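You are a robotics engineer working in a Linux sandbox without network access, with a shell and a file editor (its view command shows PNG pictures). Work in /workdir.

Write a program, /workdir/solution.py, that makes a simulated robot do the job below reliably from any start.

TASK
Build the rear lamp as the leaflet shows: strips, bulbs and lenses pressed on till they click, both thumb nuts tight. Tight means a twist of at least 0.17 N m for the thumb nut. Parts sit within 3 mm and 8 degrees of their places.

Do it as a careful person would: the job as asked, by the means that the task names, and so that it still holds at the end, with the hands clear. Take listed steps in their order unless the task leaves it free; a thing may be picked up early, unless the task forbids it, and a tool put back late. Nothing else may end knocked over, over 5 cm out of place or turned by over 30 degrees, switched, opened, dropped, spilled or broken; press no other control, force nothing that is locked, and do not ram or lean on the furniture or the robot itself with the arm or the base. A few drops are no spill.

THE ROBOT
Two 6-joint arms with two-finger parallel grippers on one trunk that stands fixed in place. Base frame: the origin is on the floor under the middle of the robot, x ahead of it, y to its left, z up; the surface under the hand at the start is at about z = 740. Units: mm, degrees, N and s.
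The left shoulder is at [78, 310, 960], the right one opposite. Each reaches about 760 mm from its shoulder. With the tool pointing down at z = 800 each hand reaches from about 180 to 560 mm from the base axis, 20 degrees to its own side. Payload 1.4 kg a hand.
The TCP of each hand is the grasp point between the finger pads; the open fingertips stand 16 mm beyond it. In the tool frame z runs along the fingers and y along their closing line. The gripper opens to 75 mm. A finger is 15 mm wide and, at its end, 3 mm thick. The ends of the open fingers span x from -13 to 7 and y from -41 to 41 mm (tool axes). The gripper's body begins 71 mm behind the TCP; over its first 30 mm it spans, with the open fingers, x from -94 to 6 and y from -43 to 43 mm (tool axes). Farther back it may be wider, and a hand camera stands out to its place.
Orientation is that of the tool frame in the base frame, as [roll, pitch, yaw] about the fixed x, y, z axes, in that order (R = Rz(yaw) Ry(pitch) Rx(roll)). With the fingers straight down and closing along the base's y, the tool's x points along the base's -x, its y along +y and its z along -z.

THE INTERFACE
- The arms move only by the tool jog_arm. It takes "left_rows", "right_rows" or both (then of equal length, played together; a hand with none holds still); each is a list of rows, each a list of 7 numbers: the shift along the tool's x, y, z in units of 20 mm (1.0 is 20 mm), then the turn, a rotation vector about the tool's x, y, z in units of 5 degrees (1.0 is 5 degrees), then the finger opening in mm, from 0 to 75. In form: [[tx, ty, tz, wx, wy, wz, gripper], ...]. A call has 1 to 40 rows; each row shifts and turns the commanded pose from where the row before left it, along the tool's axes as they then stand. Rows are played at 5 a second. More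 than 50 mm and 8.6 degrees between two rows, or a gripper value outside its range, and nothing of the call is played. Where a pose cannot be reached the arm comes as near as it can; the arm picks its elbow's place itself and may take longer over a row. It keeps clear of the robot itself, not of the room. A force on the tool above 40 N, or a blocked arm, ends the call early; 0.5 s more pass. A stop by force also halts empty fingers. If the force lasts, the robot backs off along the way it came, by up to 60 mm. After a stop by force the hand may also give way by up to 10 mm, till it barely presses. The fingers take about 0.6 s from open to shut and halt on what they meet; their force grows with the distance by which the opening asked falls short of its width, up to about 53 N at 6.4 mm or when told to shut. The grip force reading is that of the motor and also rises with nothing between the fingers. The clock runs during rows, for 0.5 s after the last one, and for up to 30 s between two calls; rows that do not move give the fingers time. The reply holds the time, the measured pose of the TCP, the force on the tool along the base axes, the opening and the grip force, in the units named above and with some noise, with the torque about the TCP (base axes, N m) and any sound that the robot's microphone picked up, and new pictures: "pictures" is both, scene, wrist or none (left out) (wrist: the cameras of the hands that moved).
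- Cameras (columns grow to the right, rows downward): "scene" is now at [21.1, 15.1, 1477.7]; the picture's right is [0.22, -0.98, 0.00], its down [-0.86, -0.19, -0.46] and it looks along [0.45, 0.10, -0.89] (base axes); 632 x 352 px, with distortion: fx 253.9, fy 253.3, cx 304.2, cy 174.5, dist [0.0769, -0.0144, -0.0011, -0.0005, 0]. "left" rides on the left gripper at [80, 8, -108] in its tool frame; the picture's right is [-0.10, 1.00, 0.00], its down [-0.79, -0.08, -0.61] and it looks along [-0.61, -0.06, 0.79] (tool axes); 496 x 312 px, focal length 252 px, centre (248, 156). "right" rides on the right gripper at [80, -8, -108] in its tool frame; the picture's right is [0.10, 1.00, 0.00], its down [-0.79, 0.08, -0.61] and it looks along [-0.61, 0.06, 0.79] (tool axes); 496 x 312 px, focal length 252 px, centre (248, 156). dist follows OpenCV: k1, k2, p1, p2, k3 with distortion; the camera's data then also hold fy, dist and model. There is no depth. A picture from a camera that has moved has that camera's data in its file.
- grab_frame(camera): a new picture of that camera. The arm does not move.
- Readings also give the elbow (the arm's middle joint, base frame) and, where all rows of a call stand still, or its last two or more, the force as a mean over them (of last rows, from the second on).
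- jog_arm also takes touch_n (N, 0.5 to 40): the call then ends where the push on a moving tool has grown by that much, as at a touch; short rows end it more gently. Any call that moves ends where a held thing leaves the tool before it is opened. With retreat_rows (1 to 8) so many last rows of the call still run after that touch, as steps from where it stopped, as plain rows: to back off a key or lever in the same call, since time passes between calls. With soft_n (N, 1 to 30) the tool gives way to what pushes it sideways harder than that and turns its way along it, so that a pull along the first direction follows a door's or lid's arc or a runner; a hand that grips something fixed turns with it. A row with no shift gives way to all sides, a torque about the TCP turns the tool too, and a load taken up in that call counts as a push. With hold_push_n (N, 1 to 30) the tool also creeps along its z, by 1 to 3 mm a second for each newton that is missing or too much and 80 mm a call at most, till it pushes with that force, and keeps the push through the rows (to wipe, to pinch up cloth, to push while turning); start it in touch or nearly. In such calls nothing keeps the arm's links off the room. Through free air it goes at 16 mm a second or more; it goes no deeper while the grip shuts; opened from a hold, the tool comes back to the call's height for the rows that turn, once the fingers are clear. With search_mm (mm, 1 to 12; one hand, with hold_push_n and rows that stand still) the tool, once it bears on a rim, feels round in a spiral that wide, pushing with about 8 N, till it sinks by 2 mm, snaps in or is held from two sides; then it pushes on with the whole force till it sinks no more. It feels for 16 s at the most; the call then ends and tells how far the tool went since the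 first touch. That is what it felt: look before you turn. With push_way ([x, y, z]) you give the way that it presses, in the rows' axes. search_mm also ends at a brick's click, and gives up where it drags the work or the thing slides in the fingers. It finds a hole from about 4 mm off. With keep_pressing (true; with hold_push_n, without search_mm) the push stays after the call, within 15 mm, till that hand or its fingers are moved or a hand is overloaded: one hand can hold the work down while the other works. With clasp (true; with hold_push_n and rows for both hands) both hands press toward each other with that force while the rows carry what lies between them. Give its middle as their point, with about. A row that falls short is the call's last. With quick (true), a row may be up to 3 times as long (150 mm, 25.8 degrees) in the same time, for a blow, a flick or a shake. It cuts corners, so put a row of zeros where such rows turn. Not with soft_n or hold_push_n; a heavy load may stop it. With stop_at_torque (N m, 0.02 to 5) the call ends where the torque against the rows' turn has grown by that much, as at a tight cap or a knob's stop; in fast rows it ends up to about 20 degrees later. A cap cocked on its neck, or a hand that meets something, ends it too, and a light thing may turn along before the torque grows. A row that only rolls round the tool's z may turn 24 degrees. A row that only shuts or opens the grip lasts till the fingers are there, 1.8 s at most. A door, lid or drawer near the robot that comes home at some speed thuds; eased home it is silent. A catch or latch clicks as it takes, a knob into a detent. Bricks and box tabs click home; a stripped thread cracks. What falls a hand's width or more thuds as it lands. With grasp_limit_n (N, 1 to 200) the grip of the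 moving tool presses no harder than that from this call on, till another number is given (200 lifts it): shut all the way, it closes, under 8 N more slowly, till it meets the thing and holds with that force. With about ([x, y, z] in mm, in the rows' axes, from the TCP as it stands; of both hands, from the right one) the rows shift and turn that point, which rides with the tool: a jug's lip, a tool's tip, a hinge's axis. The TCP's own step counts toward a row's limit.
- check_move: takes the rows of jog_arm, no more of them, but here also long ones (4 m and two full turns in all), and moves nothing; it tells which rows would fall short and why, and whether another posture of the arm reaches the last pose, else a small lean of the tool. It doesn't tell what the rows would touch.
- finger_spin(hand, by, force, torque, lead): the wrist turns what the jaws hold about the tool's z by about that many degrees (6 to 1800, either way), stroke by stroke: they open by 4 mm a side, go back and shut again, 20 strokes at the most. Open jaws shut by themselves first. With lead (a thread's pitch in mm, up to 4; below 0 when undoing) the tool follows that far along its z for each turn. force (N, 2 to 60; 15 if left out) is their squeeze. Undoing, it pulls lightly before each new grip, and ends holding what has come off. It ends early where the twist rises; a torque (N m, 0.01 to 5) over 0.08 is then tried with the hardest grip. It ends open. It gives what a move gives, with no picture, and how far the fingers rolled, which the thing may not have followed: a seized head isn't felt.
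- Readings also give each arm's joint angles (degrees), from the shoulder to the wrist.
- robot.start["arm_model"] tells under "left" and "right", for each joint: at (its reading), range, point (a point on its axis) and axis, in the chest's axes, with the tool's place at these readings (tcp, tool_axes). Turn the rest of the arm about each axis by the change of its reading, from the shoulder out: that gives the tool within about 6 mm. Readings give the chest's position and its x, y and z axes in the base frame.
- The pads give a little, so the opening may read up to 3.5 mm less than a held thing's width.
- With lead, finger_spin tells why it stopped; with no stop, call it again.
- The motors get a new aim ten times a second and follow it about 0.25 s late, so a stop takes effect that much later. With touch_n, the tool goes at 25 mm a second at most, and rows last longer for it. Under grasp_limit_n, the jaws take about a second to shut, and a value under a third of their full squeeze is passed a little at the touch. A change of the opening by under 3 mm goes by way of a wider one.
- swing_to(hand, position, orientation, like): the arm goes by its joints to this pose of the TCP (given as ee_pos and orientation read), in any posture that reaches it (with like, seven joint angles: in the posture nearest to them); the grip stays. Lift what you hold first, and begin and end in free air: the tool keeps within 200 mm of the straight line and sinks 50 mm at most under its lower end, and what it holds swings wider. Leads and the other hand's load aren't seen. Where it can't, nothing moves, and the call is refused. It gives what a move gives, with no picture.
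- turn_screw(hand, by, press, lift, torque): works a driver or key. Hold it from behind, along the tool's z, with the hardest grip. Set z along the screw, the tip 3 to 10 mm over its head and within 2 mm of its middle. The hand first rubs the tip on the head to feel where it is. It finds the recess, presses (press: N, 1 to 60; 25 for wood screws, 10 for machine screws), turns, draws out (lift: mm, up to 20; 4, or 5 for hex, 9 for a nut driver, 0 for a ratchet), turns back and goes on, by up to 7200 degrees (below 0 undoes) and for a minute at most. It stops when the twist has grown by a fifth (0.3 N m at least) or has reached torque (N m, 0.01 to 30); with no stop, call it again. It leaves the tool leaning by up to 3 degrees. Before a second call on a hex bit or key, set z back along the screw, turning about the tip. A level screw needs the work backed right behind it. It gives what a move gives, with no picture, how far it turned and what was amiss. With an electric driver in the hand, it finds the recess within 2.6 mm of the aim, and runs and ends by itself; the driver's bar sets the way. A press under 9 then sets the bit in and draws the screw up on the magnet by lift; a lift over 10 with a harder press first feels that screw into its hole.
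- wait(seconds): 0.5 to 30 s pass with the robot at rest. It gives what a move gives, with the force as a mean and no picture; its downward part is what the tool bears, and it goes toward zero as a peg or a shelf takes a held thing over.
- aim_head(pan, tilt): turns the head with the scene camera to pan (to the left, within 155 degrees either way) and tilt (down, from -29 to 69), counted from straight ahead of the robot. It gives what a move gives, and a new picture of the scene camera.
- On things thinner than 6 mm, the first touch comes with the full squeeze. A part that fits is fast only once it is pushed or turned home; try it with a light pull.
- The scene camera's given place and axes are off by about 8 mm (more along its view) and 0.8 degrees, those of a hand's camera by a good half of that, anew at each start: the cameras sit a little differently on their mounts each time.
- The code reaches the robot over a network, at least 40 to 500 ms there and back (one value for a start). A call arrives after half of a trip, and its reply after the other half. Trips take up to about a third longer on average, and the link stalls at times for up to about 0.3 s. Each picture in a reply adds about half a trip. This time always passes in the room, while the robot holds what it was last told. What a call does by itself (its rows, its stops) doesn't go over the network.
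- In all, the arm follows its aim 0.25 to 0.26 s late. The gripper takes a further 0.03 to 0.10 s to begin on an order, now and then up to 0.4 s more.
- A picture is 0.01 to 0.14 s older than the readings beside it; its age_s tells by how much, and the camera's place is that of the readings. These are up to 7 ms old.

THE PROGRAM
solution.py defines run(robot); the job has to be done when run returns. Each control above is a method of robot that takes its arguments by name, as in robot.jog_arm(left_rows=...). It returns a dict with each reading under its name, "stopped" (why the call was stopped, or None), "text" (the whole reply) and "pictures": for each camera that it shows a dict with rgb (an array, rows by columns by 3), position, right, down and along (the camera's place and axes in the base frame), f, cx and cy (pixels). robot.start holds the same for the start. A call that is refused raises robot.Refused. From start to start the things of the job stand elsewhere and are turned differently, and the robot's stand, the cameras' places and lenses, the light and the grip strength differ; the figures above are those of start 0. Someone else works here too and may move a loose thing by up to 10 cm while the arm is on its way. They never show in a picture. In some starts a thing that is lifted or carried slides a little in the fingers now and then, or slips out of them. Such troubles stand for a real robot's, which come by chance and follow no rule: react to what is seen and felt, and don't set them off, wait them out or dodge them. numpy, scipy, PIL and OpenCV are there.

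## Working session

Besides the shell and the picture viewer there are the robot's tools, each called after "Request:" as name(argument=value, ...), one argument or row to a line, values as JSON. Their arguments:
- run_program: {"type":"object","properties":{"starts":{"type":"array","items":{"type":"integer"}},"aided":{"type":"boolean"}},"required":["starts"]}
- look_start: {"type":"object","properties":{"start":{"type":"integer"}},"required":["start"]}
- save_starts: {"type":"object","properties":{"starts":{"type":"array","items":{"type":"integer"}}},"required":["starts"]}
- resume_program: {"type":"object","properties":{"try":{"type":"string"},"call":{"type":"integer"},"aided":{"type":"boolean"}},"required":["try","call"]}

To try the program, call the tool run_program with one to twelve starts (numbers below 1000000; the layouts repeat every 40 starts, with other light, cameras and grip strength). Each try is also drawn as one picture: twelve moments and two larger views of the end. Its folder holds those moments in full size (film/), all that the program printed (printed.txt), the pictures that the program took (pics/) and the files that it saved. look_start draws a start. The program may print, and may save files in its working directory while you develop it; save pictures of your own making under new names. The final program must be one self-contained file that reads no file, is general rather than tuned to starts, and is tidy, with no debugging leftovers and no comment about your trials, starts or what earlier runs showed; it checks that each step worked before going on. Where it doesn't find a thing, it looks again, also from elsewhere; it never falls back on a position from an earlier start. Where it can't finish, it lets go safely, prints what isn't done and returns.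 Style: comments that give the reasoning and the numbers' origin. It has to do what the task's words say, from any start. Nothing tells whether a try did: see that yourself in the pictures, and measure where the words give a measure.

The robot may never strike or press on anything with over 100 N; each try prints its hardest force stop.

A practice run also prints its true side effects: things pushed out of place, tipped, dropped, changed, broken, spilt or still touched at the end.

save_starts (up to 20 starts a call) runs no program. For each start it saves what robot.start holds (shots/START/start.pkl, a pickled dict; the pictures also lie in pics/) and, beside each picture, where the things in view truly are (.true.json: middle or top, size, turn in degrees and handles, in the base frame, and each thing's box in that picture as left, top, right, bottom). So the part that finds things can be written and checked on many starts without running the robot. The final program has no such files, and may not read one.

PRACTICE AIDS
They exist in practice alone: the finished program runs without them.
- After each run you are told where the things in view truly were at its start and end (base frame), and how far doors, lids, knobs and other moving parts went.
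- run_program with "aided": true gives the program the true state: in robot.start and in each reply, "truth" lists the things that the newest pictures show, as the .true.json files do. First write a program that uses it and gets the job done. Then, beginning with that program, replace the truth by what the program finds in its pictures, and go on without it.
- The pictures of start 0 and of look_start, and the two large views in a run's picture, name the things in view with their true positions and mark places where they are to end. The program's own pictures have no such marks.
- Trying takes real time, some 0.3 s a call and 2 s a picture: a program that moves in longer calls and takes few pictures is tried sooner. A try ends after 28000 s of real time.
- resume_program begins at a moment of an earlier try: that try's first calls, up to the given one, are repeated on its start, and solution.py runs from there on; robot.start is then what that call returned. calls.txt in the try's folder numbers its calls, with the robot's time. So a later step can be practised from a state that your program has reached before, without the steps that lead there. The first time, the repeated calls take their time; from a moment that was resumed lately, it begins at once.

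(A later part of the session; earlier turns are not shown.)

```bash
cd /workdir; cat src/65_planning.py
```

```text
# ---------------------------------------------------------------- how to hold a part

PINCH = pose((0, 0, 10))        # the spot between the pads that holds a part: 6 mm from their tips
NIP = pose((3, 0, 14))          # the farthest spot that still holds a part which lies on the table


class Kind:
    """How a kind of part is handled.

    It is width wide at the points where it is pinched with squeeze, and top high; the
    fingertips stay above foot. On its way to its seat it is free of everything while it is
    more than clear above it, and it has found its way in once it is lower than caught. There
    it is pushed with up to firm, which is about twice what it takes to make it click.
    A turn by turn degrees hinders its way in as much as a shift by 1 mm.
    """

    def __init__(self, width, points, top, foot, squeeze, clear, caught, firm=6, clicks=False, turn=0., tilt=0):
        self.width, self.points, self.top, self.foot, self.squeeze = width, points, top, foot, squeeze
        self.clear, self.caught, self.firm, self.clicks = clear, caught, firm, clicks
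        self.turn, self.tilt = turn, tilt
        self.open = min(width + 14, 75)

    def hold(self, point, turn, tilt):
        """The tool's pose in the part's frame."""
        T = tool_pose(point, turn, tilt) @ inv(PINCH)
        return raised(T, max(self.foot - put(T, FINGER[2:5])[:, 2].min(), 0))

    def nip(self, short, turn, tilt):
        """A hold at full stretch, short of the part's middle, and as low as the hand's camera allows."""
        T = tool_pose((*(-short * along(turn))[:2], 0), turn, tilt) @ inv(NIP)
        body = gripper_balls(0)
        T = raised(T, 2.5 - (put(T, body[:, :3])[:, 2] - body[:, 3]).min())
        return raised(T, max(self.top - 14 - (T @ NIP)[2, 3], 0))

    def straddle(self, hold):
        """How far the fingers have to draw back till they are clear of the part."""
        return min((self.top + 4 - put(hold, (0, 0, 16))[2]) / max(-hold[2, 2], .1), self.width / 2 + 16)


KINDS = {"strip": Kind(24, [(0, 0, 11.5)], 14, 8, 50, clear=4.5, caught=2.5, firm=9, clicks=True, turn=1.3),
         "cup": Kind(43, [(0, 0, 10.5)], 15, 3, 30, clear=9.6, caught=5.5),
         # From a slanting grip the hand's camera sees the bulb's blade.
         "bulb": Kind(17.3, [(0, 0, 25.5)], 34, 17, 40, clear=10, caught=4, firm=14, clicks=True, turn=5, tilt=30),
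         "lens": Kind(52, [(0, 0, 27)], 40, 6, 45, clear=17, caught=5, firm=11, clicks=True),
         "bezel": Kind(64, [(-37, 0, 8.5), (37, 0, 8.5)], 9, 2.5, 50, clear=37, caught=4, firm=8, turn=.33),
         "nut": Kind(22.5, [(0, 0, 11.5)], 15, 5, 25, clear=8, caught=3, firm=5)}


def backed(T, by):
    """A tool pose drawn back along the fingers."""
    return T @ pose((0, 0, -by))


def alike(part, T):
    """The poses in which a part fits a seat at T. A flat one may lean a little: that lengthens the arm's reach."""
    if part.round:
        return [T @ spin(turn) for turn in range(0, 360, 15)]
    angles = [0] if part.kind == "bulb" else [0, -2.5, 2.5, -5, 5]
    return [T @ spin(turn) @ pose(turn=(angle, 0, 0)) for turn in (0, 180) for angle in angles]


def behind_plate(camera, places):
    """Whether the arms' plate hides places on the table from a camera."""
    ray, (x, y, top) = camera[:3, 3] - places, PLATE_HIDES.max(0)
    passes = places + ray * np.minimum((top - TABLE) / ray[..., 2:], 1)
    return (abs(passes[..., :2]) < (x, y)).all(-1) & (camera[2, 3] > PLATE_HIDES[:, 2].min())


def blind(arm, tool, T):
    """Whether a hand's camera can't see a part at T while the hand closes in on it."""
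    return behind_plate(backed(tool, 30) @ arm.mount, T[:3, 3])


def stretch(points, arm):
    """How far points lie from the middle of an arm's reach."""
    return abs(norm((points - shoulder(arm.sign))[..., :2], axis=-1) - 350)


class Planner:
    """Chooses arm and grip for a part, and a spot to regrip it at if one grip won't do."""

    def __init__(self, world, arms, part, but=()):
        self.world, self.arms, self.part, self.kind = world, arms, part, KINDS[part.kind]
        self.rooms = {arm: Room(world, arm, [part, *but], alone=True) for arm in arms}
        self.seatings = {}
        room = self.rooms[arms[0]]
        self.around = room.frames[1:], room.solids[1:]      # all but the table top
        self.neighbours = solids_of(thing for thing in world.loose() if thing not in (part, *but) and thing.kind in KINDS)

    def berth(self, tool, opening):
        """How far the gripper stays from the other loose parts, which a brush may tip or shift."""
        body = gripper_balls(opening)
        return (depth(put(tool, body[:, :3]), *self.neighbours) - body[:, 3]).min(initial=np.inf)

    def effort(self, arm, T, hold, opening, rise, margin=1):
        """How awkward it is to hold the part at T, to raise it, and to draw the fingers back.

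        It is inf if that can't be done.
        """
        tool = T @ hold
        poses = [tool, backed(tool, self.kind.straddle(hold)), raised(tool, rise)]
        slack = least = np.inf
        for T in poses:
            slack = min(slack, arm.slack(T))
            if slack < 1.5 + margin:
                return np.inf
        for T in [*poses, arm.near(backed(tool, 50))]:
            least = min(least, self.rooms[arm].clearance(arm.aim(T), opening, empty=True))
            if least < margin:
                return np.inf
        crowding = max(9 - self.berth(tool, opening), 0) / 4
        crowding += max(8 - guard_room(arm.sign, arm.aim(tool)), 0) / 3
        return abs(arm.aim(tool)[5]) / 90 + 8 / slack + 1 / np.clip(least, .5, 4) + crowding

    def tilts(self, T):
        """The slants to take the part with. Near the robot, a hand that leans back keeps clear of its plate."""
        return (0, 10, 20, 30, 40, 47) + (-10, -20, -30) * int(T[0, 3] < 260)

    def grips(self, T):
        """The tool's possible poses in the frame of the part at T. A fallen bulb's x axis points up."""
        kind = self.kind
        if lean(T) > 45:
            return self.fallen_grips(range(40, 61, 4))
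        turns = {"strip": (0, 180), "bezel": np.r_[-45:46:15, 135:226:15]}.get(self.part.kind, range(0, 360, 15))
        return [kind.hold(point, turn, tilt) for tilt in self.tilts(T) for point in kind.points for turn in turns]

    def fallen_grips(self, tilts):
        return [self.kind.hold((2.5, 0, 25), turn, way * tilt) for turn, way in ((180, 1), (0, -1)) for tilt in tilts]

    def distrust(self, arm, hold, T):
        """A grip on the part at T counts as worse the more it slants, and the more it is like one that has failed.

        After three failures in one place it is given up.
        """
        failures = [(norm(gap(hold, failed)[3:]) < 25, apart(T, place) < 10)
                    for other, failed, place in self.part.failures if other is arm]
        if failures.count((True, True)) > 2:
            return np.inf
        return abs(slant(hold) - self.kind.tilt) / 20 + sum(1 + 3 * like for like, _ in failures)

    def holds(self, T, grips=None):
        """Ways to take the part where it lies at T: (effort, arm, hold), the best first."""
        ways = [(self.effort(arm, T, hold, self.kind.open, 5) + self.distrust(arm, hold, T)
                 + 2 * blind(arm, T @ hold, T), arm, hold) for hold in grips or self.grips(T) for arm in self.arms]
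        return sorted((way for way in ways if way[0] < np.inf), key=lambda way: way[0])

    def placing(self, arm, hold, poses, rise, margin=1):
        """Of several poses, the one that the part is best brought to in this grip: effort, pose."""
        return min(((self.effort(arm, T, hold, self.kind.width + 8, rise, margin) + lean(T) / 2, T) for T in poses),
                   key=lambda way: way[0])

    def seating(self, arm, hold, seat):
        """The effort of bringing the part to its seat in a grip."""
        part, kind = self.part, self.kind
        if kind.tilt and slant(hold) < kind.tilt / 2:
            return np.inf
        # For a round part the turn of the grip makes no difference.
        key = arm, round(slant(hold)) if part.round else hold.tobytes()
        if key not in self.seatings:
            poses = alike(part, seat)
            if part.round and kind.turn:    # the bulb's blade may turn out to point any way
                efforts = np.array([self.placing(arm, hold, poses[i::12], kind.clear + 5)[0] for i in range(12)])
                effort = np.minimum(efforts, 12).mean() if np.median(efforts) < np.inf else np.inf
            else:
                effort = self.placing(arm, hold, poses, kind.clear + 5)[0]
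            self.seatings[key] = effort + abs(slant(hold) - kind.tilt) / 20
        return self.seatings[key]

    def direct(self, T, seat, worse=1.3):
        """The best grip that takes the part from T to its seat: (effort, arm, hold).

        None if all are so much worse at the seat than the easiest that it is better to regrip.
        A bulb stands on its narrow blade and may fall, so it is set down less readily.
        """
        worse += 3.5 * (self.part.kind == "bulb")
        easiest = min(self.seating(arm, hold, seat) for hold in self.grips(seat) for arm in self.arms)
        ways = [(effort + self.seating(arm, hold, seat), arm, hold) for effort, arm, hold in self.holds(T)
                if self.seating(arm, hold, seat) < easiest + worse]
        return min(ways, key=lambda way: way[0], default=None)

    def leeway(self, T, brink=-15):
        """How far the part, lying at T, is from other things, and from a line brink beyond the table's edge."""
        outline = put(T, skin(self.part))
        edge = (TABLE_HALF - abs(put(inv(self.world.table.T), outline)[:, :2])).min()
        return min(depth(outline, *self.around).min(), edge + brink)

    def spots(self, seat, lying):
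        """Free poses on the table, place by place; first where both the part and its seat are handy."""
        places = grid(range(240, 660, 25), range(-400, 750, 25), [TABLE])
        free = depth(places + 3 * UP, *self.around).min(0) - self.kind.width / 2
        here = self.part.pose
        giver, taker = (min(self.arms, key=lambda arm: stretch(T[:3, 3], arm)) for T in (here, seat))
        cost = (np.maximum(stretch(places, giver), stretch(places, taker)) - 2 * np.minimum(free, 45)
                + .1 * norm(places - here[:3, 3], axis=1))
        for place in places[free > 14][cost[free > 14].argsort()]:
            poses = [pose(place, (0, 0, turn)) @ (ON_SIDE if lying else np.eye(4)) for turn in range(0, 360, 15)]
            yield [T for T in poses if self.leeway(T) > 10]

    def relay(self, ways, seat, suits, lying=False):
        """A grip out of ways, and a pose on the table that it leads to and that suits."""
        for berth in (14, 3):
            tries = 25
            for poses in islice(self.spots(seat, lying), 80):
                for _, arm, hold in ways[:4]:
                    roomy = [T for T in poses if tries > 0 and self.berth(T @ hold, self.kind.open) > berth]
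                    efforts = [self.effort(arm, T, hold, self.kind.width + 8, 20) for T in roomy]
                    for i in np.argsort(efforts)[:1 if self.part.round and not lying else 4]:
                        if efforts[i] < np.inf and (tries := tries - 1) >= 0 and suits(roomy[i]):
                            return arm, hold, roomy[i]
        raise Trouble(f"no place found to set the {self.part} down")

    def first_grip(self, ways, seat):
        """The arm and the grip, out of ways, to pick the part up with, and whether they lead straight to its seat."""
        way = self.direct(self.part.pose, seat)
        if not way:
            try:
                return *self.relay(ways, seat, lambda T: self.direct(T, seat))[:2], False
            except Trouble:
                way = self.direct(self.part.pose, seat, np.inf)
        if not way:
            return *self.relay(ways, seat, lambda T: self.direct(T, seat, np.inf))[:2], False
        return *way[1:], True

    def regripping(self, arm, seat):
        """Where an arm is to set the part down for a better grip."""
        ways = [(0, arm, inv(self.part.T))]
        for suits in (lambda T: self.direct(T, seat), lambda T: self.direct(T, seat, np.inf)):
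            with suppress(Trouble):
                return self.relay(ways, seat, suits)[2]
        return self.parking(arm)

    def parking(self, arm):
        """Where an arm can set the part down, if possible so that it can be taken up again."""
        ways, housing = [(0, arm, inv(self.part.T))], self.world.housing.T
        for suits in (self.holds, lambda T: True):
            with suppress(Trouble):
                return self.relay(ways, housing, suits)[2]
        return self.part.origin

    def slides(self, arm):
        """Grips that are only good for sliding the part: doubt, hold, the part's pose once they shut, opening.

        A round part is nipped at full stretch. The bezel is taken by any ring, from any side.
        A strip is taken askew; the jaws turn it square to themselves.
        """
        kind, T = self.kind, self.part.pose
        if self.part.kind in ROUND:
            outwards = heading(T[:3, 3] - shoulder(arm.sign)) - heading(T[:3, 0])
            for share, aside, tilt in grid((-.05, .05, .12, .19), (0, -10, 10, -25, 25), range(42, 68, 2)):
                hold = kind.nip(share * kind.width, outwards + aside, tilt)
                if (hold @ NIP)[2, 3] < kind.top - 2.5 - .1 * kind.top * (kind.top > 20):
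                    yield 15 * share + (hold @ NIP)[2, 3] / kind.top, hold, T, kind.open
            return
        strip = self.part.kind == "strip"
        for u, skew, tilt in grid((0, -20, 20) if strip else (-37, 37, -111, 111),
                                  (0, -20, 20, -40, 40) + (-56, 56) * strip, (*self.tilts(T), 52)):
            turned = pose((u, 0, 0), (0, 0, skew)) @ pose((-u, 0, 0))
            for turn in (0, 180):
                hold = turned @ kind.hold((u, 0, kind.points[0][2]), turn, tilt)
                fingers = put(T @ hold, gripper_balls(75)[:, :3])
                if distance(self.part, fingers).min() > 2.5:
                    yield abs(u) / 100 + abs(skew) / 40 + abs(tilt) / 40, hold, T @ turned if strip else T, 75

    def rakes(self, arm):
        """Like slides, with shut fingers, which reach farther: pressed on the part's top.

        They press at its middle or beyond, so that the pull doesn't tip it; on a cup, that is its far rim.
        """
        kind, T = self.kind, self.part.pose
        outwards = heading(T[:3, 3] - shoulder(arm.sign)) - heading(T[:3, 0])
        tips = grid((-4.4, 6.5), (-2.6, 2.6), [16])
        spots = {"cup": (28, 25), "lens": (15, 8, 3, -2), "nut": (8, 4)}.get(self.part.kind, ())
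        for (rank, beyond), roll, tilt in product(enumerate(spots), (0, -45, 45, -80, 80), range(50, 80, 3)):
            hold = tool_pose((0, 0, 0), outwards, tilt) @ spin(roll)
            lowest = min(put(hold, tips), key=lambda tip: tip[2])
            hold = shifted(hold, beyond * along(outwards) + (kind.top - max(beyond - 22, 0) / 3) * UP - lowest)
            yield 2 + rank / 3 + (tilt - 50) / 30, hold, T, 0

    def drag(self):
        """A way to slide the part to where it can be picked up: arm, hold, opening, the pose in it, the goal. Or None."""
        T = self.part.pose
        ways = [(doubt + self.effort(arm, T, hold, opening, 3, .5) + self.distrust(arm, hold, T) / 3
                 + blind(arm, T @ hold, T), arm, hold, gripped, opening) for arm in self.arms
                for doubt, hold, gripped, opening in (*self.slides(arm), *self.rakes(arm)) if not self.part.fallen]
        shifts = [far * along(way) for far in (10, 30, 60, 90, 130) for way in range(0, 360, 20)]
        tries = 25
        for effort, arm, hold, gripped, opening in sorted(ways, key=lambda way: way[0])[:12]:
            if effort == np.inf or min(self.leeway(T @ step(gap(T, gripped) * i / 4), 20) for i in range(5)) < 0:
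                continue
            held, shut = inv(gripped) @ T @ hold, min(opening, self.kind.width + 8)
            berth = min(self.berth(T @ hold, opening) - 1, 10)
            for shift in sorted(shifts, key=lambda shift: stretch(T[:3, 3] + shift, arm) + .4 * norm(shift)):
                path = [shifted(gripped, shift * share) for share in np.linspace(1, 0, int(norm(shift) / 12) + 2)[:-1]]
                if ((opening or 20 < norm(shift) < 70 and shift @ (T @ hold)[:3, 2] < -.8 * norm(shift))
                        and all(self.leeway(P, 0) > min(6, self.leeway(gripped, 0) - 1) for P in path)
                        and all(self.berth(P @ held, shut) > berth for P in path)
                        and all(self.effort(arm, P, held, shut, 3, .5) < np.inf for P in path)
                        and (not opening or (tries := tries - 1) > 0 and len(self.holds(path[0])) > self.part.round)):
                    return arm, hold, opening, gripped, path[0]
        return None
```

```bash
cd /workdir; cat src/70_handling.py
```

```text
# ---------------------------------------------------------------- handling parts

FLEX = .15      # mm by which a newton bends the arm without showing in its readings


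def sliding(part):
    """The covariance of a held part's sliding by about 1 mm, in all the ways that the pads leave free."""
    return seen_from(part.T, PINCH, [1, .1, 1, .2, 2.5, 1])


class Handling:
    def rest(self, thing, on, T, covariance):
        thing.on, thing.T = on, T
        self.world.filter.fade(thing.slots, np.zeros(6))
        self.world.filter.loosen(thing.slots, covariance)

    def look(self, arm, part, keen=False):
        """Takes in a picture: the lamp, which tells where the hand is, then the part. Returns if the lamp showed.

        A held part may have slid. For a bulb, whose glass is faint, that is only
        believed against a plain ground, which keen vouches for.
        """
        view, world = arm.view(), self.world
        located = world.locate(view)
        for thing in world.mounted("bezel", "lens"):
            if thing is not part:
                located |= world.observe(view, thing, world.unhidden(view, thing), least=.7)
        if part.on is arm:
            world.filter.loosen(part.slots, .12 ** 2 * sliding(part))
            world.observe(view, part, view.inner, least=.45,
                          moved=4 ** 2 * sliding(part) if keen or part.kind != "bulb" else None)
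        elif not (part.on and part.kind == "cup"):      # a cup mirrors the housing, and can't be made out on it
            world.observe(view, part, world.unhidden(view, part), least=.45,
                          moved=None if part.on else spread(4, 4, 1, 1, 1, 4))
        return located

    def take_turn(self, arm):
        if norm(arm.other.q - arm.other.aim(arm.other.home)) > 10:
            arm.other.travel(arm.other.home)

    def watch(self, arm, part, hold, opening):
        """Looks at a part on the way to it: someone may have moved it, or put something beside it."""
        world, view, before = self.world, arm.view(), part.pose
        seen = part in world.scan(view)
        if part in world.things and not seen:   # from low down only its outline can be judged
            seen = world.observe(view, part, world.unhidden(view, part), least=.45)
        if part not in world.things or apart(before, part.pose) > 15:
            raise Trouble(f"the {part} isn't where it was")
        if Planner(world, [arm], part).effort(arm, part.pose, hold, opening, 3, -1) == np.inf:
            raise Trouble(f"the fingers have no room at the {part}")
        return seen

    def approach(self, arm, part, hold, opening):
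        """Brings the hand close to a part, looking at it on the way; hold is the tool's pose in the part's frame."""
        kind, tool = KINDS[part.kind], part.pose @ hold
        part.failures.append((arm, hold, part.pose))        # till it has worked
        self.take_turn(arm)
        seen, hidden = False, blind(arm, tool, part.pose)
        if hidden or slant(tool) > 32 or not opening:       # from a slanting hand the camera doesn't look down
            for T in self.vantages(arm, part.pose[:3, 3], facing(tool))[:1]:
                arm.travel(T, opening, look=True)
                seen = self.watch(arm, part, hold, opening) and hidden
        for move, by in ((arm.travel, 60), (arm.line, kind.straddle(hold) + 4)):
            move(arm.near(raised(backed(part.pose @ hold, by), 8 * (not opening))), opening, look=True)
            seen |= self.watch(arm, part, hold, opening)
        if not seen:
            part.belief -= 1
            if part.belief <= 0:
                self.world.lose(part)
            raise Trouble(f"the {part} doesn't show clearly")

    def grasp(self, arm, part, hold, opening, squeeze):
        kind = KINDS[part.kind]
        self.approach(arm, part, hold, opening)
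        arm.line(part.pose @ hold, mm=8, still=2)
        trace("at grip", gap(part.pose @ hold, arm.pose))
        if norm(gap(part.pose @ hold, arm.pose)[:3]) > 4:
            part.failures += part.failures[-1:] * 2 * ("out of reach" in self.link.reply["text"])
            raise Trouble(f"the fingers don't get to the {part}")
        arm.play([], 0, still=2, grasp_limit_n=squeeze)
        if abs(arm.opening - kind.width + 1) > 4.5:
            self.world.filter.loosen(part.slots, np.diag([25, 25, 0, 0, 0, 25]))
            raise Trouble(f"the fingers missed the {part}")
        part.failures.pop()

    def carry(self, arm, part, T, hold):
        """Counts a part, which lay at T as the jaws shut, as being in the hand."""
        upright = inv(arm.pose) @ pose((T @ hold @ PINCH)[:3, 3], (0, 0, facing(arm.pose)))
        part.origin, T = T, inv(arm.pose) @ T
        T[1, 3] -= put(T @ hold, PINCH[:3, 3])[1]       # the jaws centre it
        arm.held, part.misses = part, []
        self.rest(part, arm, T, seen_from(T, upright, [1.5, .3, .6, .3, 1, 1.2]))

    def pick(self, arm, part, hold):
        kind = KINDS[part.kind]
        self.grasp(arm, part, hold, kind.open, kind.squeeze)
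        self.carry(arm, part, part.pose, hold)
        tool = raised(arm.pose, 13)     # straight up first: a bulb may stand in the rack
        arm.line(arm.near(tool), mm=7)
        arm.line(arm.near(backed(raised(tool, 10), 12)), mm=12)

    def drag(self, arm, part, hold, opening, gripped, goal):
        """Slides a part along the table, barely lifted. The jaws turn it to the pose gripped as they shut."""
        start = part.pose
        self.grasp(arm, part, hold, opening, 25)
        self.carry(arm, part, part.pose @ inv(start) @ gripped, inv(gripped) @ start @ hold)
        goal = shifted(part.pose, (goal - gripped)[:3, 3] * (1, 1, 0))
        arm.line(raised(part.pose, 2) @ inv(part.T))
        arm.line(raised(goal, 2) @ inv(part.T), mm=8)
        arm.line(raised(goal, 5) @ inv(part.T))
        self.land(arm, goal, 5, 5)

    def rake(self, arm, part, hold, goal):
        """Draws a part towards a goal with the shut fingertips, which press on it with about 5 N."""
        shift = (goal - part.pose)[:3, 3]
        self.approach(arm, part, hold, 0)
        arm.line(raised(part.pose @ hold, 9), mm=8)
        tool = raised(part.pose @ hold, -4)
        arm.line(tool, mm=4, still=2, touching=True)
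        trace("raking", gap(tool, arm.pose), arm.push)
        arm.line(shifted(tool, shift), mm=5, still=2, touching=True)
        trace("raked", gap(shifted(tool, shift), arm.pose), arm.push)
        arm.line(raised(shifted(tool, shift), 25), mm=8, touching=True)
        # It may have stayed behind.
        self.rest(part, None, shifted(part.T, .55 * shift), spread(15, 15, .3, .15, .15, 6))
        part.failures.pop()
        for T in self.vantages(arm, part.T[:3, 3], facing(tool))[:1]:
            arm.travel(T, look=True)
            self.world.scan(arm.view())
        if part not in self.world.things:
            raise Trouble(f"the {part} hasn't followed the fingers")

    def let_go(self, arm, on, T, covariance):
        """Opens the fingers a little, so that they brush nothing, and draws them back."""
        part = arm.held
        kind, tool = KINDS[part.kind], arm.pose
        straddle = kind.straddle(inv(part.T))
        arm.play([], kind.width + 8, still=3)
        arm.held = None
        self.rest(part, on, T, covariance)
        arm.line(backed(tool, straddle), mm=10)
        arm.line(arm.near(backed(tool, 50)), look=True)
        self.look(arm, part)

    def height(self, arm, T):
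        """How high the held part is above pose T."""
        return arm.held.pose[2, 3] - T[2, 3] + FLEX * arm.push

    def lower(self, arm, T, height, clear, caught, firm):
        """Lowers the held part towards pose T from this height above it, feeling its way.

        The arm is a spring of about 2 N/mm, so short steps keep the push small. It ends at
        a click, or at a push of firm; at a light touch, while the part is higher than caught.
        """
        part, before, lead, friction = arm.held, self.link.caught, np.zeros(3), None
        while height > -8 - firm / 1.5:
            height -= 3
            arm.line(shifted(T, lead + height * UP) @ inv(part.T), mm=1.6, still=3, touching=True)
            trace("lower", height, gap(T, part.pose), arm.push)
            friction = np.clip(arm.push, 0, 4) if friction is None else friction
            if self.link.caught > before or arm.push - friction > (firm if self.height(arm, T) < caught else 4):
                return
            if height > clear:      # friction also leaves the tool a little beside its command
                lead[:2] = np.clip(lead[:2] + .8 * (T - part.pose)[:2, 3], -2, 2)

    def ease(self, arm):
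        """Takes the push off, where the tool is."""
        arm.play([arm.aim(raised(arm.pose, .3))], still=1, touching=True)

    def land(self, arm, T, height, doubt):
        """Stands the held part on the table at T, from this height above it, and lets go."""
        part = arm.held
        self.lower(arm, T, height, 3, 4, 2.5)
        self.ease(arm)
        turn = (T[:3, :3] @ gap(T, part.pose)[3:])[2]
        level = pose((*part.pose[:2, 3], T[2, 3]), (0, 0, turn))
        here = level @ pose(turn=T[:3, :3])
        self.let_go(arm, None, here, seen_from(here, level, [doubt, doubt, .3, .15, .15, 1.5 * doubt]))

    def set_down(self, arm, T):
        part = arm.held
        arm.travel(raised(T, 20) @ inv(part.T), look=True)
        self.look(arm, part)
        arm.line(raised(T, 7) @ inv(part.T), mm=8)
        self.land(arm, T, 7, 2)

    def blade_views(self, arm):
        """Tool poses from which the camera sees a held bulb's blade against the bare, dark deck."""
        deck = put(self.world.housing.T, (0, FRAMES[0][1] + 7, DECK))
        blade = put(arm.held.T, (0, 0, 5))
        ray = (blade - arm.mount[:3, 3]) / norm(blade - arm.mount[:3, 3])
        room, views = Room(self.world, arm, alone=True), []
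        for behind, yaw, tilt in grid((30, 45, 65, 90), range(0, 360, 30), (0, 15, 30, 45)):
            T = tool_pose((0, 0, 0), yaw, tilt)
            T = shifted(T, deck - put(T, blade + behind * ray))
            if arm.slack(T) > 4 and room.clearance(arm.aim(T)) > 8:
                views.append((behind / 30 + abs(arm.aim(T)[5]) / 60 + tilt / 30, yaw, T))
        views.sort(key=lambda view: view[0])
        return list({yaw: next(T for _, other, T in views if other == yaw) for _, yaw, _ in views}.values())

    def find_blade(self, arm):
        """Finds which way the blade of the held bulb points. Returns whether that worked."""
        world, bulb = self.world, arm.held
        shape = SHAPES["bladed", bulb.colour]
        for T in self.blade_views(arm)[:4]:
            arm.travel(T, look=True)
            self.look(arm, bulb, keen=True)
            view = arm.view()
            world.filter.loosen(bulb.slots, np.diag([.1, .1, .1, .3, .3, 25]))
            M, slots, A = world.link(view, bulb)
            fits = {}
            for turn in range(-90, 90, 10):
                R = np.kron(np.eye(2), rot((0, 0, turn)))
                N, prior = M @ spin(turn), R.T @ world.filter.doubt(slots, A) @ R
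                fits[turn] = view.fit(shape, N, prior, view.inner, least=3,
                                      start=view.sweep(shape, N, prior, view.inner)[0])
            shares = [fit[2] for fit in fits.values()]
            turn = max(fits, key=lambda turn: fits[turn][2])
            trace("blade", turn, np.array(shares), fits[turn][0])
            if max(shares) > max(np.median(shares) + .1, .5):
                turn += fits[turn][0][5]
                bulb.T, bulb.round, bulb.shape = bulb.T @ spin(turn), False, shape
                world.filter.turn(bulb.slots, spin(turn))
                world.observe(view, bulb, view.inner)
                bulb.shape = SHAPES["bulb", bulb.colour]
                return True
            world.filter.loosen(bulb.slots, sliding(bulb))
        return False

    def next_try(self, arm, T):
        """Where near pose T the held part most likely goes in, given where it hasn't.

        Pictures leave its place in doubt by about 2 mm along the camera's view and 1.2 mm
        otherwise; the chamfers make up for a good 1 mm.
        """
        part = arm.held
        turn = KINDS[part.kind].turn
        axes = pose(T[:3, 3], (0, 0, facing(arm.pose)))
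        offsets = grid(np.arange(-16, 17), np.arange(-10, 11), np.arange(-12, 13) if turn else [0]) * .4
        odds = -.5 * ((offsets / (2, 1.2, 1.2)) ** 2).sum(1)
        for weight, tool in part.misses:
            P = self.world.housing.T @ tool @ part.T
            miss = [*put(inv(axes), P[:3, 3])[:2], turn and wrap(heading(P[:3, 0]) - heading(T[:3, 0]), 180) / turn]
            odds -= weight * np.exp(-.5 * ((offsets - miss) ** 2).sum(1))
        x, y, twist = offsets[odds.argmax()]
        trace("try", x, y, twist * turn)
        return shifted(T, axes[:3, :3] @ (x, y, 0)) @ spin(twist * turn)

    def regrip(self, arm, higher):
        part, T = arm.held, arm.held.pose
        self.ease(arm)
        arm.play([], KINDS[part.kind].width + 6, still=2, touching=True)
        arm.line(raised(arm.pose, higher), touching=True)
        arm.play([], 0, still=2, touching=True)
        part.T = inv(arm.pose) @ T

    def press(self, arm, T):
        """Lowers the held part into a seat at T. Returns whether it went down, and whether it is fast there."""
        part, before = arm.held, self.link.caught
        kind = KINDS[part.kind]
        self.lower(arm, T, kind.clear + 7, kind.clear, kind.caught, kind.firm)
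        tips = put(inv(T) @ arm.pose, (0, 0, 16))[2] + FLEX * arm.push
        if part.kind == "strip" and self.link.caught <= before and tips < 7.5:
            self.regrip(arm, 3.5)       # the fingertips may stand on the frame
            self.lower(arm, T, part.pose[2, 3] - T[2, 3] + 3, np.inf, np.inf, kind.firm)
        clicked = self.link.caught > before and self.height(arm, T) < kind.caught + 3
        down = self.height(arm, T) < kind.caught and apart(part.pose, T) < 5
        return down or clicked, clicked if kind.clicks else down

    def insert(self, arm, seat):
        """Tries the held part in its seat, given in the housing's frame, and lets go of it if it is fast.

        Sliding it round in search of the way in would drag the housing along, so it is lifted
        between tries. Returns whether it went all the way down.
        """
        part, housing = arm.held, self.world.housing
        kind = KINDS[part.kind]
        part.misses = [(weight * .4, tool) for weight, tool in part.misses]     # a new look is worth more
        for higher in (22, 60, 110):
            arm.travel(arm.near(raised(housing.T @ seat, max(kind.clear, 20) + higher) @ inv(part.T)), look=True)
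            if self.look(arm, part):
                break
        else:
            raise Trouble("the housing can't be made out")
        if higher > 22:
            arm.travel(arm.near(raised(housing.T @ seat, max(kind.clear, 20) + 22) @ inv(part.T)), look=True)
            self.look(arm, part)
        arm.line(raised(housing.T @ seat, kind.clear + 8) @ inv(part.T), mm=10, look=True)
        self.look(arm, part)
        compare(self, part, seat)
        for _ in range(5):
            T = self.next_try(arm, housing.T @ seat)
            arm.line(raised(T, kind.clear + 7) @ inv(part.T))
            down, fast = self.press(arm, T)
            trace("pressed", down, fast, self.height(arm, T))
            height = self.height(arm, T)
            part.misses += [(3, inv(housing.T) @ arm.pose)] * (not down)
            self.ease(arm)
            # Pushing may shift the housing, and the part in the fingers.
            self.world.filter.loosen(housing.slots, spread(.4, .4, 0, 0, 0, .12))
            if fast:
                self.let_go(arm, housing, pose(seat[:3, 3], (0, 0, heading(seat[:3, 0]))), spread(.5, .5, .3, .3, .3, .3))
                trace("seated", gap(seat, part.T))
                return True
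            self.world.filter.loosen(part.slots, seen_from(part.T, PINCH, [.4, .05, .4, .1, 1.2, .5]))
            arm.line(raised(arm.pose, kind.clear + 7 - height), mm=4, touching=True)
            if down:
                return True
        return False

    def tap(self, part, count):
        """Presses a mounted part home with the shut fingertips. Returns whether it stayed in as they left.

        Each count has another spot and depth; the deepest press comes to about 15 N.
        """
        spot = (*(6 * (part.kind == "lens") * along(137 * count))[:2], KINDS[part.kind].top)
        planner = Planner(self.world, self.arms, part)
        holds = [(backed(tool_pose(spot, turn, tilt), 16), tilt) for turn in range(0, 360, 30) for tilt in (0, 10, 20, 35)]
        effort, arm, hold = min(((planner.effort(arm, part.pose, hold, 0, 14) + tilt / 10, arm, hold)
                                 for hold, tilt in holds for arm in self.arms), key=lambda way: way[0])
        if effort == np.inf:
            raise Trouble(f"no hand can press the {part}")
        self.take_turn(arm)
        arm.travel(raised(part.pose @ hold, 14), 0, look=True)
        self.look(arm, part)
        T = part.pose @ hold
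        arm.line(raised(T, -(5, 8)[count % 2]), mm=8, still=2, touching=True)
        caught, push = self.link.caught, arm.push
        arm.line(raised(T, 14), mm=30, still=2, touching=True)
        trace("tapped", str(part), part.T[0, 3], push, self.link.caught - caught, self.popped())
        return self.link.caught >= caught

    def uncover(self, part):
        """Gets a part that no grip can lift within reach: by sliding it, or by clearing away what is in the way."""
        world = self.world
        planner = Planner(world, self.arms, part)
        ways = part.fallen and planner.holds(part.pose, planner.fallen_grips(range(70, 111, 10)))
        if ways:
            arm, hold, T = planner.relay(ways, world.housing.T, planner.holds, lying=True)
            trace("plan", str(part), arm.name, "lay", slant(hold), part.pose[:3, 3], T[:3, 3])
            self.pick(arm, part, hold)
            return self.set_down(arm, T)
        way = planner.drag()
        if way:
            arm, hold, opening, gripped, goal = way
            trace("plan", str(part), arm.name, "drag" if opening else "rake", 180 - lean(hold), part.pose[:3, 3], goal[:3, 3])
            return self.drag(arm, part, hold, opening, gripped, goal) if opening else self.rake(arm, part, hold, goal)
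        others = [thing for thing in world.loose() if thing is not part and thing.kind in KINDS]
        others = sorted(others, key=lambda thing: distance(thing, part.pose[None, :3, 3])[0])[:5]
        for count in range(1, len(others) + 1):
            planner = Planner(world, self.arms, part, others[:count])
            if planner.holds(part.pose) or planner.drag():
                other = others[count - 1]
                planner = Planner(world, self.arms, other)
                arm, hold, T = planner.relay(planner.holds(other.pose), world.housing.T,
                                             lambda T: apart(T, part.pose) > 200)
                trace("plan", str(other), arm.name, "aside", other.pose[:3, 3], T[:3, 3])
                self.pick(arm, other, hold)
                return self.set_down(arm, T)
        raise Trouble(f"the {part} is out of the hands' reach")

    def bring(self, part, seat):
        """Gets a part into a hand that can take it to its seat; returns the arm and the seat's best turn."""
        world = self.world
        for _ in range(8):
            goal, direct = world.housing.T @ seat, True
            if not part.on:
                planner = Planner(world, self.arms, part)
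                ways = planner.holds(part.pose)
                if not ways:
                    self.uncover(part)
                    continue
                arm, hold, direct = planner.first_grip(ways, goal)
                trace("plan", str(part), arm.name, "direct" if direct else "relay", slant(hold), part.pose[:3, 3])
                self.pick(arm, part, hold)
            arm = part.on
            if direct and part.kind == "bulb" and not self.find_blade(arm):
                raise Trouble("the bulb's blade can't be made out")
            planner, goal = Planner(world, self.arms, part), world.housing.T @ seat
            effort, T = planner.placing(arm, inv(part.T), alike(part, goal), planner.kind.clear + 5, -1)
            if direct and effort < np.inf:
                return arm, inv(world.housing.T) @ T
            self.set_down(arm, planner.regripping(arm, goal))
        raise Trouble(f"no grip on the {part} suits its seat")
```

```bash
cd /workdir; cat src/72_nuts.py src/75_search.py src/80_job.py
```

```text
# ---------------------------------------------------------------- tightening
# A nut runs down freely for about six turns; then its twist grows by 0.01 N m a degree.

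TWIST = .21     # N m: safely over the 0.17 asked for; with much more the bezel squeezes the lenses out of their catches
NUT_SEATS = [pose((*place, DECK + 11.8)) for place in STUDS]    # on the bezel, which rests on the lenses' flanges
THREAD = 6      # a nut slides onto its stud till it is this far above its seat


class Tightening:
    def stroke(self, nut, seat):
        """The arm and the holds, 8 degrees apart, of the longest clockwise stroke on a nut."""
        kind, planner = KINDS["nut"], Planner(self.world, self.arms, nut)
        best = 0, None, []
        for arm in self.arms:
            for tilt in (0, 10, 20, 30, 40):
                holds = [kind.hold(kind.points[0], turn, tilt) for turn in range(360, 0, -8)]
                free = [planner.effort(arm, self.world.housing.T @ seat, hold, kind.width + 8, 0) < np.inf
                        for hold in holds]
                for first in np.flatnonzero(free):
                    length = (2 * free + [False])[first:].index(False)
                    if length - tilt / 5 > best[0]:
                        best = length - tilt / 5, arm, (2 * holds)[first:first + length]
        if len(best[2]) < 6:
            raise Trouble("no hand has room to turn the nut")
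        return best[1:]

    @contextmanager
    def at_nut(self, nut, way=1):
        """Puts open fingers round a nut; gives the arm and the joint readings of a stroke. Way -1 undoes."""
        kind, housing = KINDS["nut"], self.world.housing
        seat = min(NUT_SEATS, key=lambda seat: apart(seat, nut.T))
        arm, holds = self.stroke(nut, seat)
        trace("stroke", arm.name, len(holds), 180 - lean(holds[0]))
        holds = holds if way > 0 else holds[5::-1]
        self.take_turn(arm)
        arm.travel(arm.near(backed(housing.T @ seat @ holds[0], 40)), kind.width + 8, look=True)
        self.look(arm, nut)
        arm.line(housing.T @ seat @ holds[0], mm=8, still=2)
        yield arm, [arm.aim(housing.T @ seat @ hold) for hold in holds]
        self.ease(arm)
        arm.play([], kind.width + 8, still=2, touching=True)
        arm.line(arm.near(backed(arm.pose, 45)), mm=10, look=True)
        # The twist may have turned the housing a little.
        self.world.filter.loosen(housing.slots, spread(2, 3, 0, 0, 0, 1))
        self.rest(nut, housing, seat, spread(.5, .5, 2, .3, .3, 1))
        self.look(arm, nut)
        trace("nut", gap(seat, nut.T))

    def pinch(self, arm, nut, squeeze):
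        arm.play([], 0, still=2, grasp_limit_n=squeeze)
        if abs(arm.opening - KINDS["nut"].width) > 4:
            self.world.lose(nut)
            raise Trouble("the nut isn't on its stud")

    def run_down(self, nut):
        """Turns a nut till it resists, and notes the torque that the arm reads while it runs freely."""
        idle = [.04]
        with self.at_nut(nut) as (arm, path):
            for _ in range(9 * 45 // len(path)):
                self.pinch(arm, nut, 15)        # a light grip slips before the thread suffers
                if not arm.play(path[1:], touching=True, stop_at_torque=.08):
                    self.idle[nut] = np.median(idle)
                    trace("run down", self.idle[nut], len(idle))
                    return
                idle.append(arm.reading("wrist_torque")[2])
                arm.play([], KINDS["nut"].width + 8, still=2, touching=True)
                arm.play(path[-2::-1])
        raise Trouble("the nut turns without end")

    def twist(self, arm, nut):
        """The torque that a nut resists with. Single readings scatter by 0.025 N m, so those that matter are repeated."""
        readings = [arm.reading("wrist_torque")[2] - self.idle[nut]]
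        while len(readings) < (2 if np.mean(readings) < TWIST - .05 else 6):
            self.link.call("wait", seconds=.5)
            readings.append(arm.reading("wrist_torque")[2] - self.idle[nut])
        trace("twist", np.mean(readings), np.array(readings))
        return np.mean(readings)

    def pull_up(self, nut):
        """Turns a nut on for up to 64 degrees, in steps that shrink as it gets tight. Returns its twist."""
        with self.at_nut(nut) as (arm, path):
            self.pinch(arm, nut, 45)
            path = [q for a, b in zip(path[:9], path[1:]) for q in np.linspace(a, b, 5)[1:]]    # 2 degrees apart
            twist = 0
            while path and twist < TWIST:
                stride = min(int(np.clip((TWIST - twist) / .04, 1, 3)), len(path))
                arm.play([path[stride - 1]], still=2, touching=True)
                path, twist = path[stride:], self.twist(arm, nut)
        return twist

    def tighten(self, nut):
        for _ in range(4):
            twist = self.pull_up(nut)
            if twist >= TWIST:
                self.tight.add(nut)
                return
            if twist < .08:     # something else than the bezel had stopped the nut
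                self.run_down(nut)
        raise Trouble("the nut doesn't get tight")

    def slacken(self, nut):
        """Undoes a nut by 32 degrees, which takes all its twist off."""
        self.tight.discard(nut)
        with self.at_nut(nut, -1) as (arm, path):
            self.pinch(arm, nut, 45)
            arm.play(path[1:5], still=2, touching=True)


# ---------------------------------------------------------------- finding things

def covers(camera, places):
    """Which places a hand camera shows with room around them, clear of shut fingers and the plate."""
    x, y, z = put(inv(camera), places).T
    return (well_seen(camera, places, Hand.RANGE - 25) & (abs(x) < .8 * z) & (y > -.48 * z)
            & ((y < -.2 * z) | (abs(x) > .3 * z)) & ~behind_plate(camera, places))


class Search:
    def head_view(self, pan):
        view = View(self.link.call("aim_head", pan=float(pan), tilt=62)["pictures"]["scene"])
        robot = [PLATE] + [lump for arm in self.arms for lump in arm_lumps(arm.sign, arm.q)]
        view.paint(view.free, [put(inv(view.given), lump) for lump in robot], 0, 2)
        self.world.develop(view, self.head)
        return view

    def overview(self):
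        """Finds housing, table and leaflet with the head's camera."""
        world, shape = self.world, SHAPES["housing", None]
        first = self.link.reply["head pan, tilt"][0]
        for pan in first + np.array([0, 35, -35, 70, -70]):
            view = self.head_view(pan)
            free = world.unhidden(view, None)
            _, T = world.search(view, shape, pose(470 * along(pan) + TABLE * UP), 340, 14, range(0, 180, 6), free)
            score, T = world.search(view, shape, T, 20, 4, range(-8, 9, 2), free)
            if score > .5:
                break
        else:
            raise Trouble("the housing isn't in sight")
        view = self.head_view(heading(T[:3, 3]))
        free = world.unhidden(view, None)
        score, T = world.search(view, shape, T, 24, 3, np.r_[-8:9:2, 172:189:2], free)
        world.housing = world.add("housing", None, T)
        world.observe(view, world.housing, free, T, least=.3)
        # The table lies about as the housing does; its y axis points away from the robot.
        yaw = heading(T[:3, 3]) - 90
        T = pose(T[:3, 3], (0, 0, yaw + wrap(heading(T[:3, 0]) - yaw, 180)))
        # Within an arm's reach, the housing is in the table's near half.
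        table, T = world.search(view, SHAPES["table", None], T @ pose((0, 130, 0)), 200, 15, range(-12, 13, 3), free)
        world.table = world.add("table", None, T)
        world.observe(view, world.table, free, least=.3)
        world.develop(view, self.head)
        leaflet, T = world.search(view, SHAPES["leaflet", None], world.table.T, 300, 10, range(-12, 13, 3), free)
        world.leaflet = world.add("leaflet", None, T)
        world.observe(view, world.leaflet, free, least=.1)
        world.discover(view, "bezel", None)
        trace("overview", score, table, leaflet, [(t.T[:2, 3], heading(t.T[:3, 0])) for t in world.things])

    def glance(self, arm, T):
        """A picture from a tool pose; None if the arm can't get there."""
        self.take_turn(arm)
        if Room(self.world, arm).clearance(arm.aim(T), 15) > 8:
            with suppress(Trouble):
                arm.travel(T, 15, look=True)
                return arm.view()
        return None

    def vantages(self, arm, spot, yaw, heights=(140, 105, 190)):
        """Tool poses from which an arm's camera looks down on a spot, one for each way it can face, nearest to yaw first."""
        room, poses = Room(self.world, arm, alone=True), {}
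        for turn, tilt, height in product(sorted(range(-180, 180, 20), key=abs), (15, 0, 25), heights):
            T = tool_pose(spot + height * UP - (height * (tilt + 8) / 70) * along(yaw + turn), yaw + turn, tilt)
            if (turn not in poses and covers(T @ arm.mount, spot) and arm.slack(T) > 3
                    and room.clearance(arm.aim(T), 75, empty=True) > 12):
                poses[turn] = T
        return list(poses.values())

    def calibrate(self, arm):
        """Finds the camera's place on the gripper, then the arm's errors from views of the housing."""
        world, housing = self.world, self.world.housing
        self.take_turn(arm)
        views = []
        for opening in (75, 45, 15):    # against the light wall and leaflet the dark fingers show best
            arm.travel(arm.polar(20, 300, 1150, 0, 55), opening, look=True)
            views.append(arm.view())
        arm.mount, share = arm.find_mount(views)
        trace("mount", arm.mount[:3, 3], share)
        way = housing.T[:3, 3] - shoulder(arm.sign)
        azimuth, radius = heading(way), norm(way[:2])
        for aside, short, z, turn, tilt in ((0, 80, 920, 0, 0), (0, 60, 870, 45, 10), (0, 60, 870, -45, 10),
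                                            (15 * arm.sign, 120, 880, 0, 25)):
            # Closer to the arm's foot, a slanting hand would meet it.
            T = arm.near(arm.polar(azimuth + aside, np.clip(radius - short, 200 + 5 * tilt, 400), z, turn, tilt))
            view = self.glance(arm, T) or self.glance(arm, arm.near(raised(shifted(T, 40 * along(azimuth)), 50)))
            if not view:
                continue
            doubt = world.doubt(view, housing)
            if doubt[:2].max() > 8:
                free = world.unhidden(view, housing, [])
                _, T = world.search(view, housing.shape, housing.T, min(4 * doubt[:2].max() + 6, 70), 3,
                                    np.arange(-4, 5) * max(.7 * doubt[5], 1), free)
                world.observe(view, housing, free, T)
            else:
                world.scan(view, thorough=True)
        trace("errors", arm.error[:9])

    def places(self):
        """Where on the table a part could lie within the arms' reach."""
        world = self.world
        places = put(world.table.T, grid(*(np.arange(12 - half, half, 25) for half in TABLE_HALF), [0]))
        reach = np.min([norm((places - shoulder(arm.sign))[:, :2], axis=1) for arm in self.arms], 0)
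        x, y, _ = put(inv(world.leaflet.T), places).T
        return places[(reach < 780) & ((y < 0) | (abs(x) > LEAFLET_HALF[0]))
                      & (distance(world.housing, places + 3 * UP) > 0)]

    def survey(self, arm, places, done, least):
        """Looks these places over, each time from where most of what is still unseen shows.

        It ends when done() or when no view is left that is worth least places.
        """
        self.surveys += 1       # each one looks from somewhat other points
        poses = [arm.polar(azimuth + 4 * (self.surveys % 4), radius, z, turn, tilt) for azimuth, radius, z, turn, tilt in
                 product(range(-105, 121, 15), (240, 330, 420, 490), (930, 870), (-90, -50, 0, 50, 90), (0, 20))]
        sights = np.array([covers(T @ arm.mount, places) for T in poses])
        worth = np.ones(len(places))
        while not done():
            doubtful = sum(norm(places - thing.T[:3, 3], axis=1) < 25 for thing in self.world.loose() if thing.belief < 2)
            gains = sights @ (worth + 30 * doubtful * worth)
            order = (-gains / [800 + apart(T, arm.pose) for T in poses]).argsort()
            room = Room(self.world, arm, alone=True)
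            best = next((i for i in order if gains[i] >= least and arm.slack(poses[i]) > 5
                         and room.clearance(arm.aim(poses[i]), 15) > 30), None)
            if best is None:
                return
            worth[sights[best]] *= .2
            sights[best] = False
            view = self.glance(arm, poses[best])
            if view:
                self.world.scan(view, thorough=True)
            trace("surveyed", gains[best], poses[best][:3, 3])

    def missing(self):
        """The sorts of parts of which too few have been seen twice."""
        things = [(thing.kind, thing.colour) for thing in self.world.things if thing.belief >= 2 or thing.on]
        return [sort for sort, (number, _, _) in EVIDENT.items() if things.count(sort) < number and sort[0] != "rack"]

    def take_stock(self):
        """Calibrates each arm and lets it look over its side of the table."""
        places = self.places()
        reach = [norm(places - shoulder(arm.sign), axis=1) for arm in self.arms]
        for arm, own, other in zip(self.arms, reach, reach[::-1]):
            self.calibrate(arm)
            self.survey(arm, places[own < other + 40], lambda: not self.missing(), 25)
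        for arm in self.arms[::-1]:
            self.survey(arm, places, lambda: not self.missing(), 6)
        self.world.lost.clear()

    def views_of(self, spot, height):
        """Up to three pictures of a spot from different sides."""
        ways = [(arm, self.vantages(arm, spot, 0, (height, height + 50))) for arm in self.arms]
        arm, poses = max(ways, key=lambda way: len(way[1]))
        poses.sort(key=lambda T: arm.aim(T)[5])
        for i in sorted({len(poses) * share // 8 for share in (1, 4, 7) if poses}):
            view = self.glance(arm, poses[i])
            if view:
                self.world.scan(view)
                yield view

    def find_fallen(self, colour, spot):
        """Looks near a spot for a bulb that lies on its side.

        In one picture it may look just like a standing bulb a little farther off, so it has to fit several.
        """
        world = self.world
        for height, radius, spacing in ((160, 120, 4), (85, 12, 1.2)):
            views = list(self.views_of(spot, height))
            score, T = world.search_fallen(views, colour, spot, radius, spacing)
            trace("fallen", colour, len(views), score, T[:3, 3], heading(T[:3, 0]))
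            if score < (.3 if height > 100 else .45):
                return
            spot = T[:3, 3]
        world.add_fallen(views, colour, T)

    def find(self, kind, colour, seat):
        """A loose part of this sort. First all that have gone missing are sought, lest an arm knocks them."""
        world, places = self.world, self.places()
        for sort, thing in list(world.lost.items()):
            spot = np.array([*thing.T[:2, 3], TABLE])
            if sort[0] == "bulb":
                self.find_fallen(sort[1], spot)
            for arm in sorted(self.arms, key=lambda arm: norm(spot - shoulder(arm.sign))):
                self.survey(arm, places[norm(places - spot, axis=1) < 140],
                            lambda: sort[0] == "rack" or world.count(*sort) >= EVIDENT[sort][0], 4)
            del world.lost[sort]

        def known():
            return [thing for thing in world.loose() if (thing.kind, thing.colour) == (kind, colour)]

        for arm in self.arms:
            self.survey(arm, places, known, 3)
        if not known():
            raise Trouble(f"no {colour or 'more'} {kind} is to be seen")
        return min(known(), key=lambda thing: (thing.belief < 2, apart(thing.T, world.housing.T @ seat)))


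# ---------------------------------------------------------------- the job

def on_housing(place, height=0.):
    return pose((*place, DECK + height))


# The leaflet's steps in their order: kind, colour, and the seat in the housing's frame.
STEPS = ([("strip", None, on_housing(place)) for place in FRAMES]
         + [("cup", None, on_housing(place)) for place in SOCKETS]
         + [(kind, colour, on_housing(place)) for kind in ("bulb", "lens") for place, colour in zip(SOCKETS, LIGHTS)]
         + [("bezel", None, on_housing((0, SOCKETS[0][1]), 3.2))]
         + [("nut", None, raised(seat, THREAD)) for seat in NUT_SEATS])


PATIENCE = 3000     # s after which a step isn't tried anew: twice what the whole job takes


class Job(Handling, Tightening, Search):
    def __init__(self, robot):
        self.link, self.world, self.head = Link(robot), World(), Head()
        self.world.filter.add(self.head, Head.SIGMAS)
        self.arms = left, right = [Arm(name, self.link, self.world) for name in ("left", "right")]
        left.other, right.other = right, left
        self.steps = list(STEPS)    # what is still to do
        self.idle = {}              # for each nut that is run down: the torque read while it ran freely
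        self.tight = set()
        self.surveys = 0

    def free_hands(self):
        """After a trouble: sets down what a hand still holds, and draws the fingers back from the work."""
        for arm in self.arms:
            if arm.held:
                arm.held.failures.append((arm, inv(arm.held.T), arm.held.pose))
                if arm.pose[2, 3] < TABLE + 100:
                    arm.line(arm.near(raised(arm.pose, 25)), mm=8)
                self.set_down(arm, Planner(self.world, self.arms, arm.held).parking(arm))
            elif arm.pose[2, 3] < TABLE + 100:
                arm.play([], arm.asked or arm.opening + 12, still=3)
                arm.line(arm.near(backed(arm.pose, 50)), mm=10)

    def persist(self, action, *arguments, tries=6):
        """Does a step, anew after each trouble."""
        for left in reversed(range(tries)):
            try:
                self.free_hands() if left < tries - 1 else None
                return action(*arguments)
            except Trouble as trouble:
                trace("TROUBLE", trouble)
                if not left or self.link.reply["t"] > PATIENCE:
                    raise
                print(f"{trouble}; trying again")

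    def mount(self, part):
        """Puts a part into the seat of the next step."""
        for _ in range(3):
            down = self.insert(*self.bring(part, self.steps[0][2]))
            if part.on is self.world.housing:
                return
            # The two red lenses look alike, but each clicks in one of the two seats only.
            if down and part.kind == "lens":
                twin = max(i for i, step in enumerate(self.steps) if step[:2] == self.steps[0][:2])
                self.steps[0], self.steps[twin] = self.steps[twin], self.steps[0]
        raise Trouble(f"the {part} doesn't go in")

    def do_step(self):
        kind, colour, seat = self.steps[0]
        there = [thing for thing in self.world.mounted(kind) if apart(thing.T, seat) < 20]
        part = there[0] if there else self.find(kind, colour, seat)
        if not there:
            self.mount(part)
        if kind == "nut":
            self.run_down(part)
        self.steps.pop(0)
        checkpoint(self, f"{part} on")

    def popped(self):
        """How many parts have been heard to pop out of their catches, and not to click in again."""
        return len(self.world.mounted("strip", "bulb", "lens")) - self.link.caught

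    def secure(self, *kinds):
        """Presses parts of these kinds home again while any has popped out. Returns whether all are in."""
        queue = []
        for count in range(4 * len(self.world.mounted(*kinds))):
            if self.popped() <= 0:
                self.link.call("wait", seconds=1.5)
            if self.popped() <= 0:
                break
            queue = queue or self.world.mounted(*kinds)
            part = queue.pop(0)
            if not self.tap(part, count + count // 4):
                queue.append(part)
        return self.popped() <= 0

    def fasten(self):
        """Tightens the nuts. The bezel, as it is drawn down, makes lenses pop out of their catches."""
        nuts = self.world.mounted("nut")
        for left in reversed(range(3)):
            for nut in nuts:
                self.persist(self.tighten, nut)
            checkpoint(self, "tight")
            if self.persist(self.secure, "lens") or not left:
                return
            # Under a slack bezel the lenses catch more easily.
            for nut in nuts:
                self.persist(self.slacken, nut)
            self.persist(self.secure, "lens")

    def build(self):
        for arm in self.arms:
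            arm.play(between(arm.sign, arm.q, arm.aim(arm.home), 45, 8))
        self.overview()
        self.persist(self.take_stock)
        trace('things', [(str(t), t.belief, t.T[:3, 3].round().tolist()) for t in self.world.loose()], self.missing())
        checkpoint(self, "begun")
        self.assemble()

    def assemble(self):
        while self.steps:
            kind, popped = self.steps[0][0], self.popped()
            self.persist(self.do_step)
            if self.popped() > max(popped, 0) and kind not in ("bezel", "nut"):
                self.persist(self.secure, "strip", "lens" if kind == "lens" else "bulb")
        self.fasten()

    def withdraw(self):
        self.free_hands()
        for arm in self.arms:
            arm.travel(arm.home)

    def undone(self):
        left = [f"{colour} {kind}" if colour else kind for kind, colour, _ in self.steps]
        return left + ["a nut isn't tight"] * (2 - len(self.tight)) + ["a part has popped out"] * self.popped()


def run(robot):
    job = getjob(robot)
    try:
        job.assemble() if job.world.housing else job.build()
    except Trouble as trouble:
        print(f"Giving up: {trouble}.")
    try:
        job.persist(job.withdraw, tries=3)
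    except Trouble:
        print("The hands couldn't be drawn clear.")
    print(f"Not done: {', '.join(job.undone())}." if job.undone() else "The lamp is built.")
```

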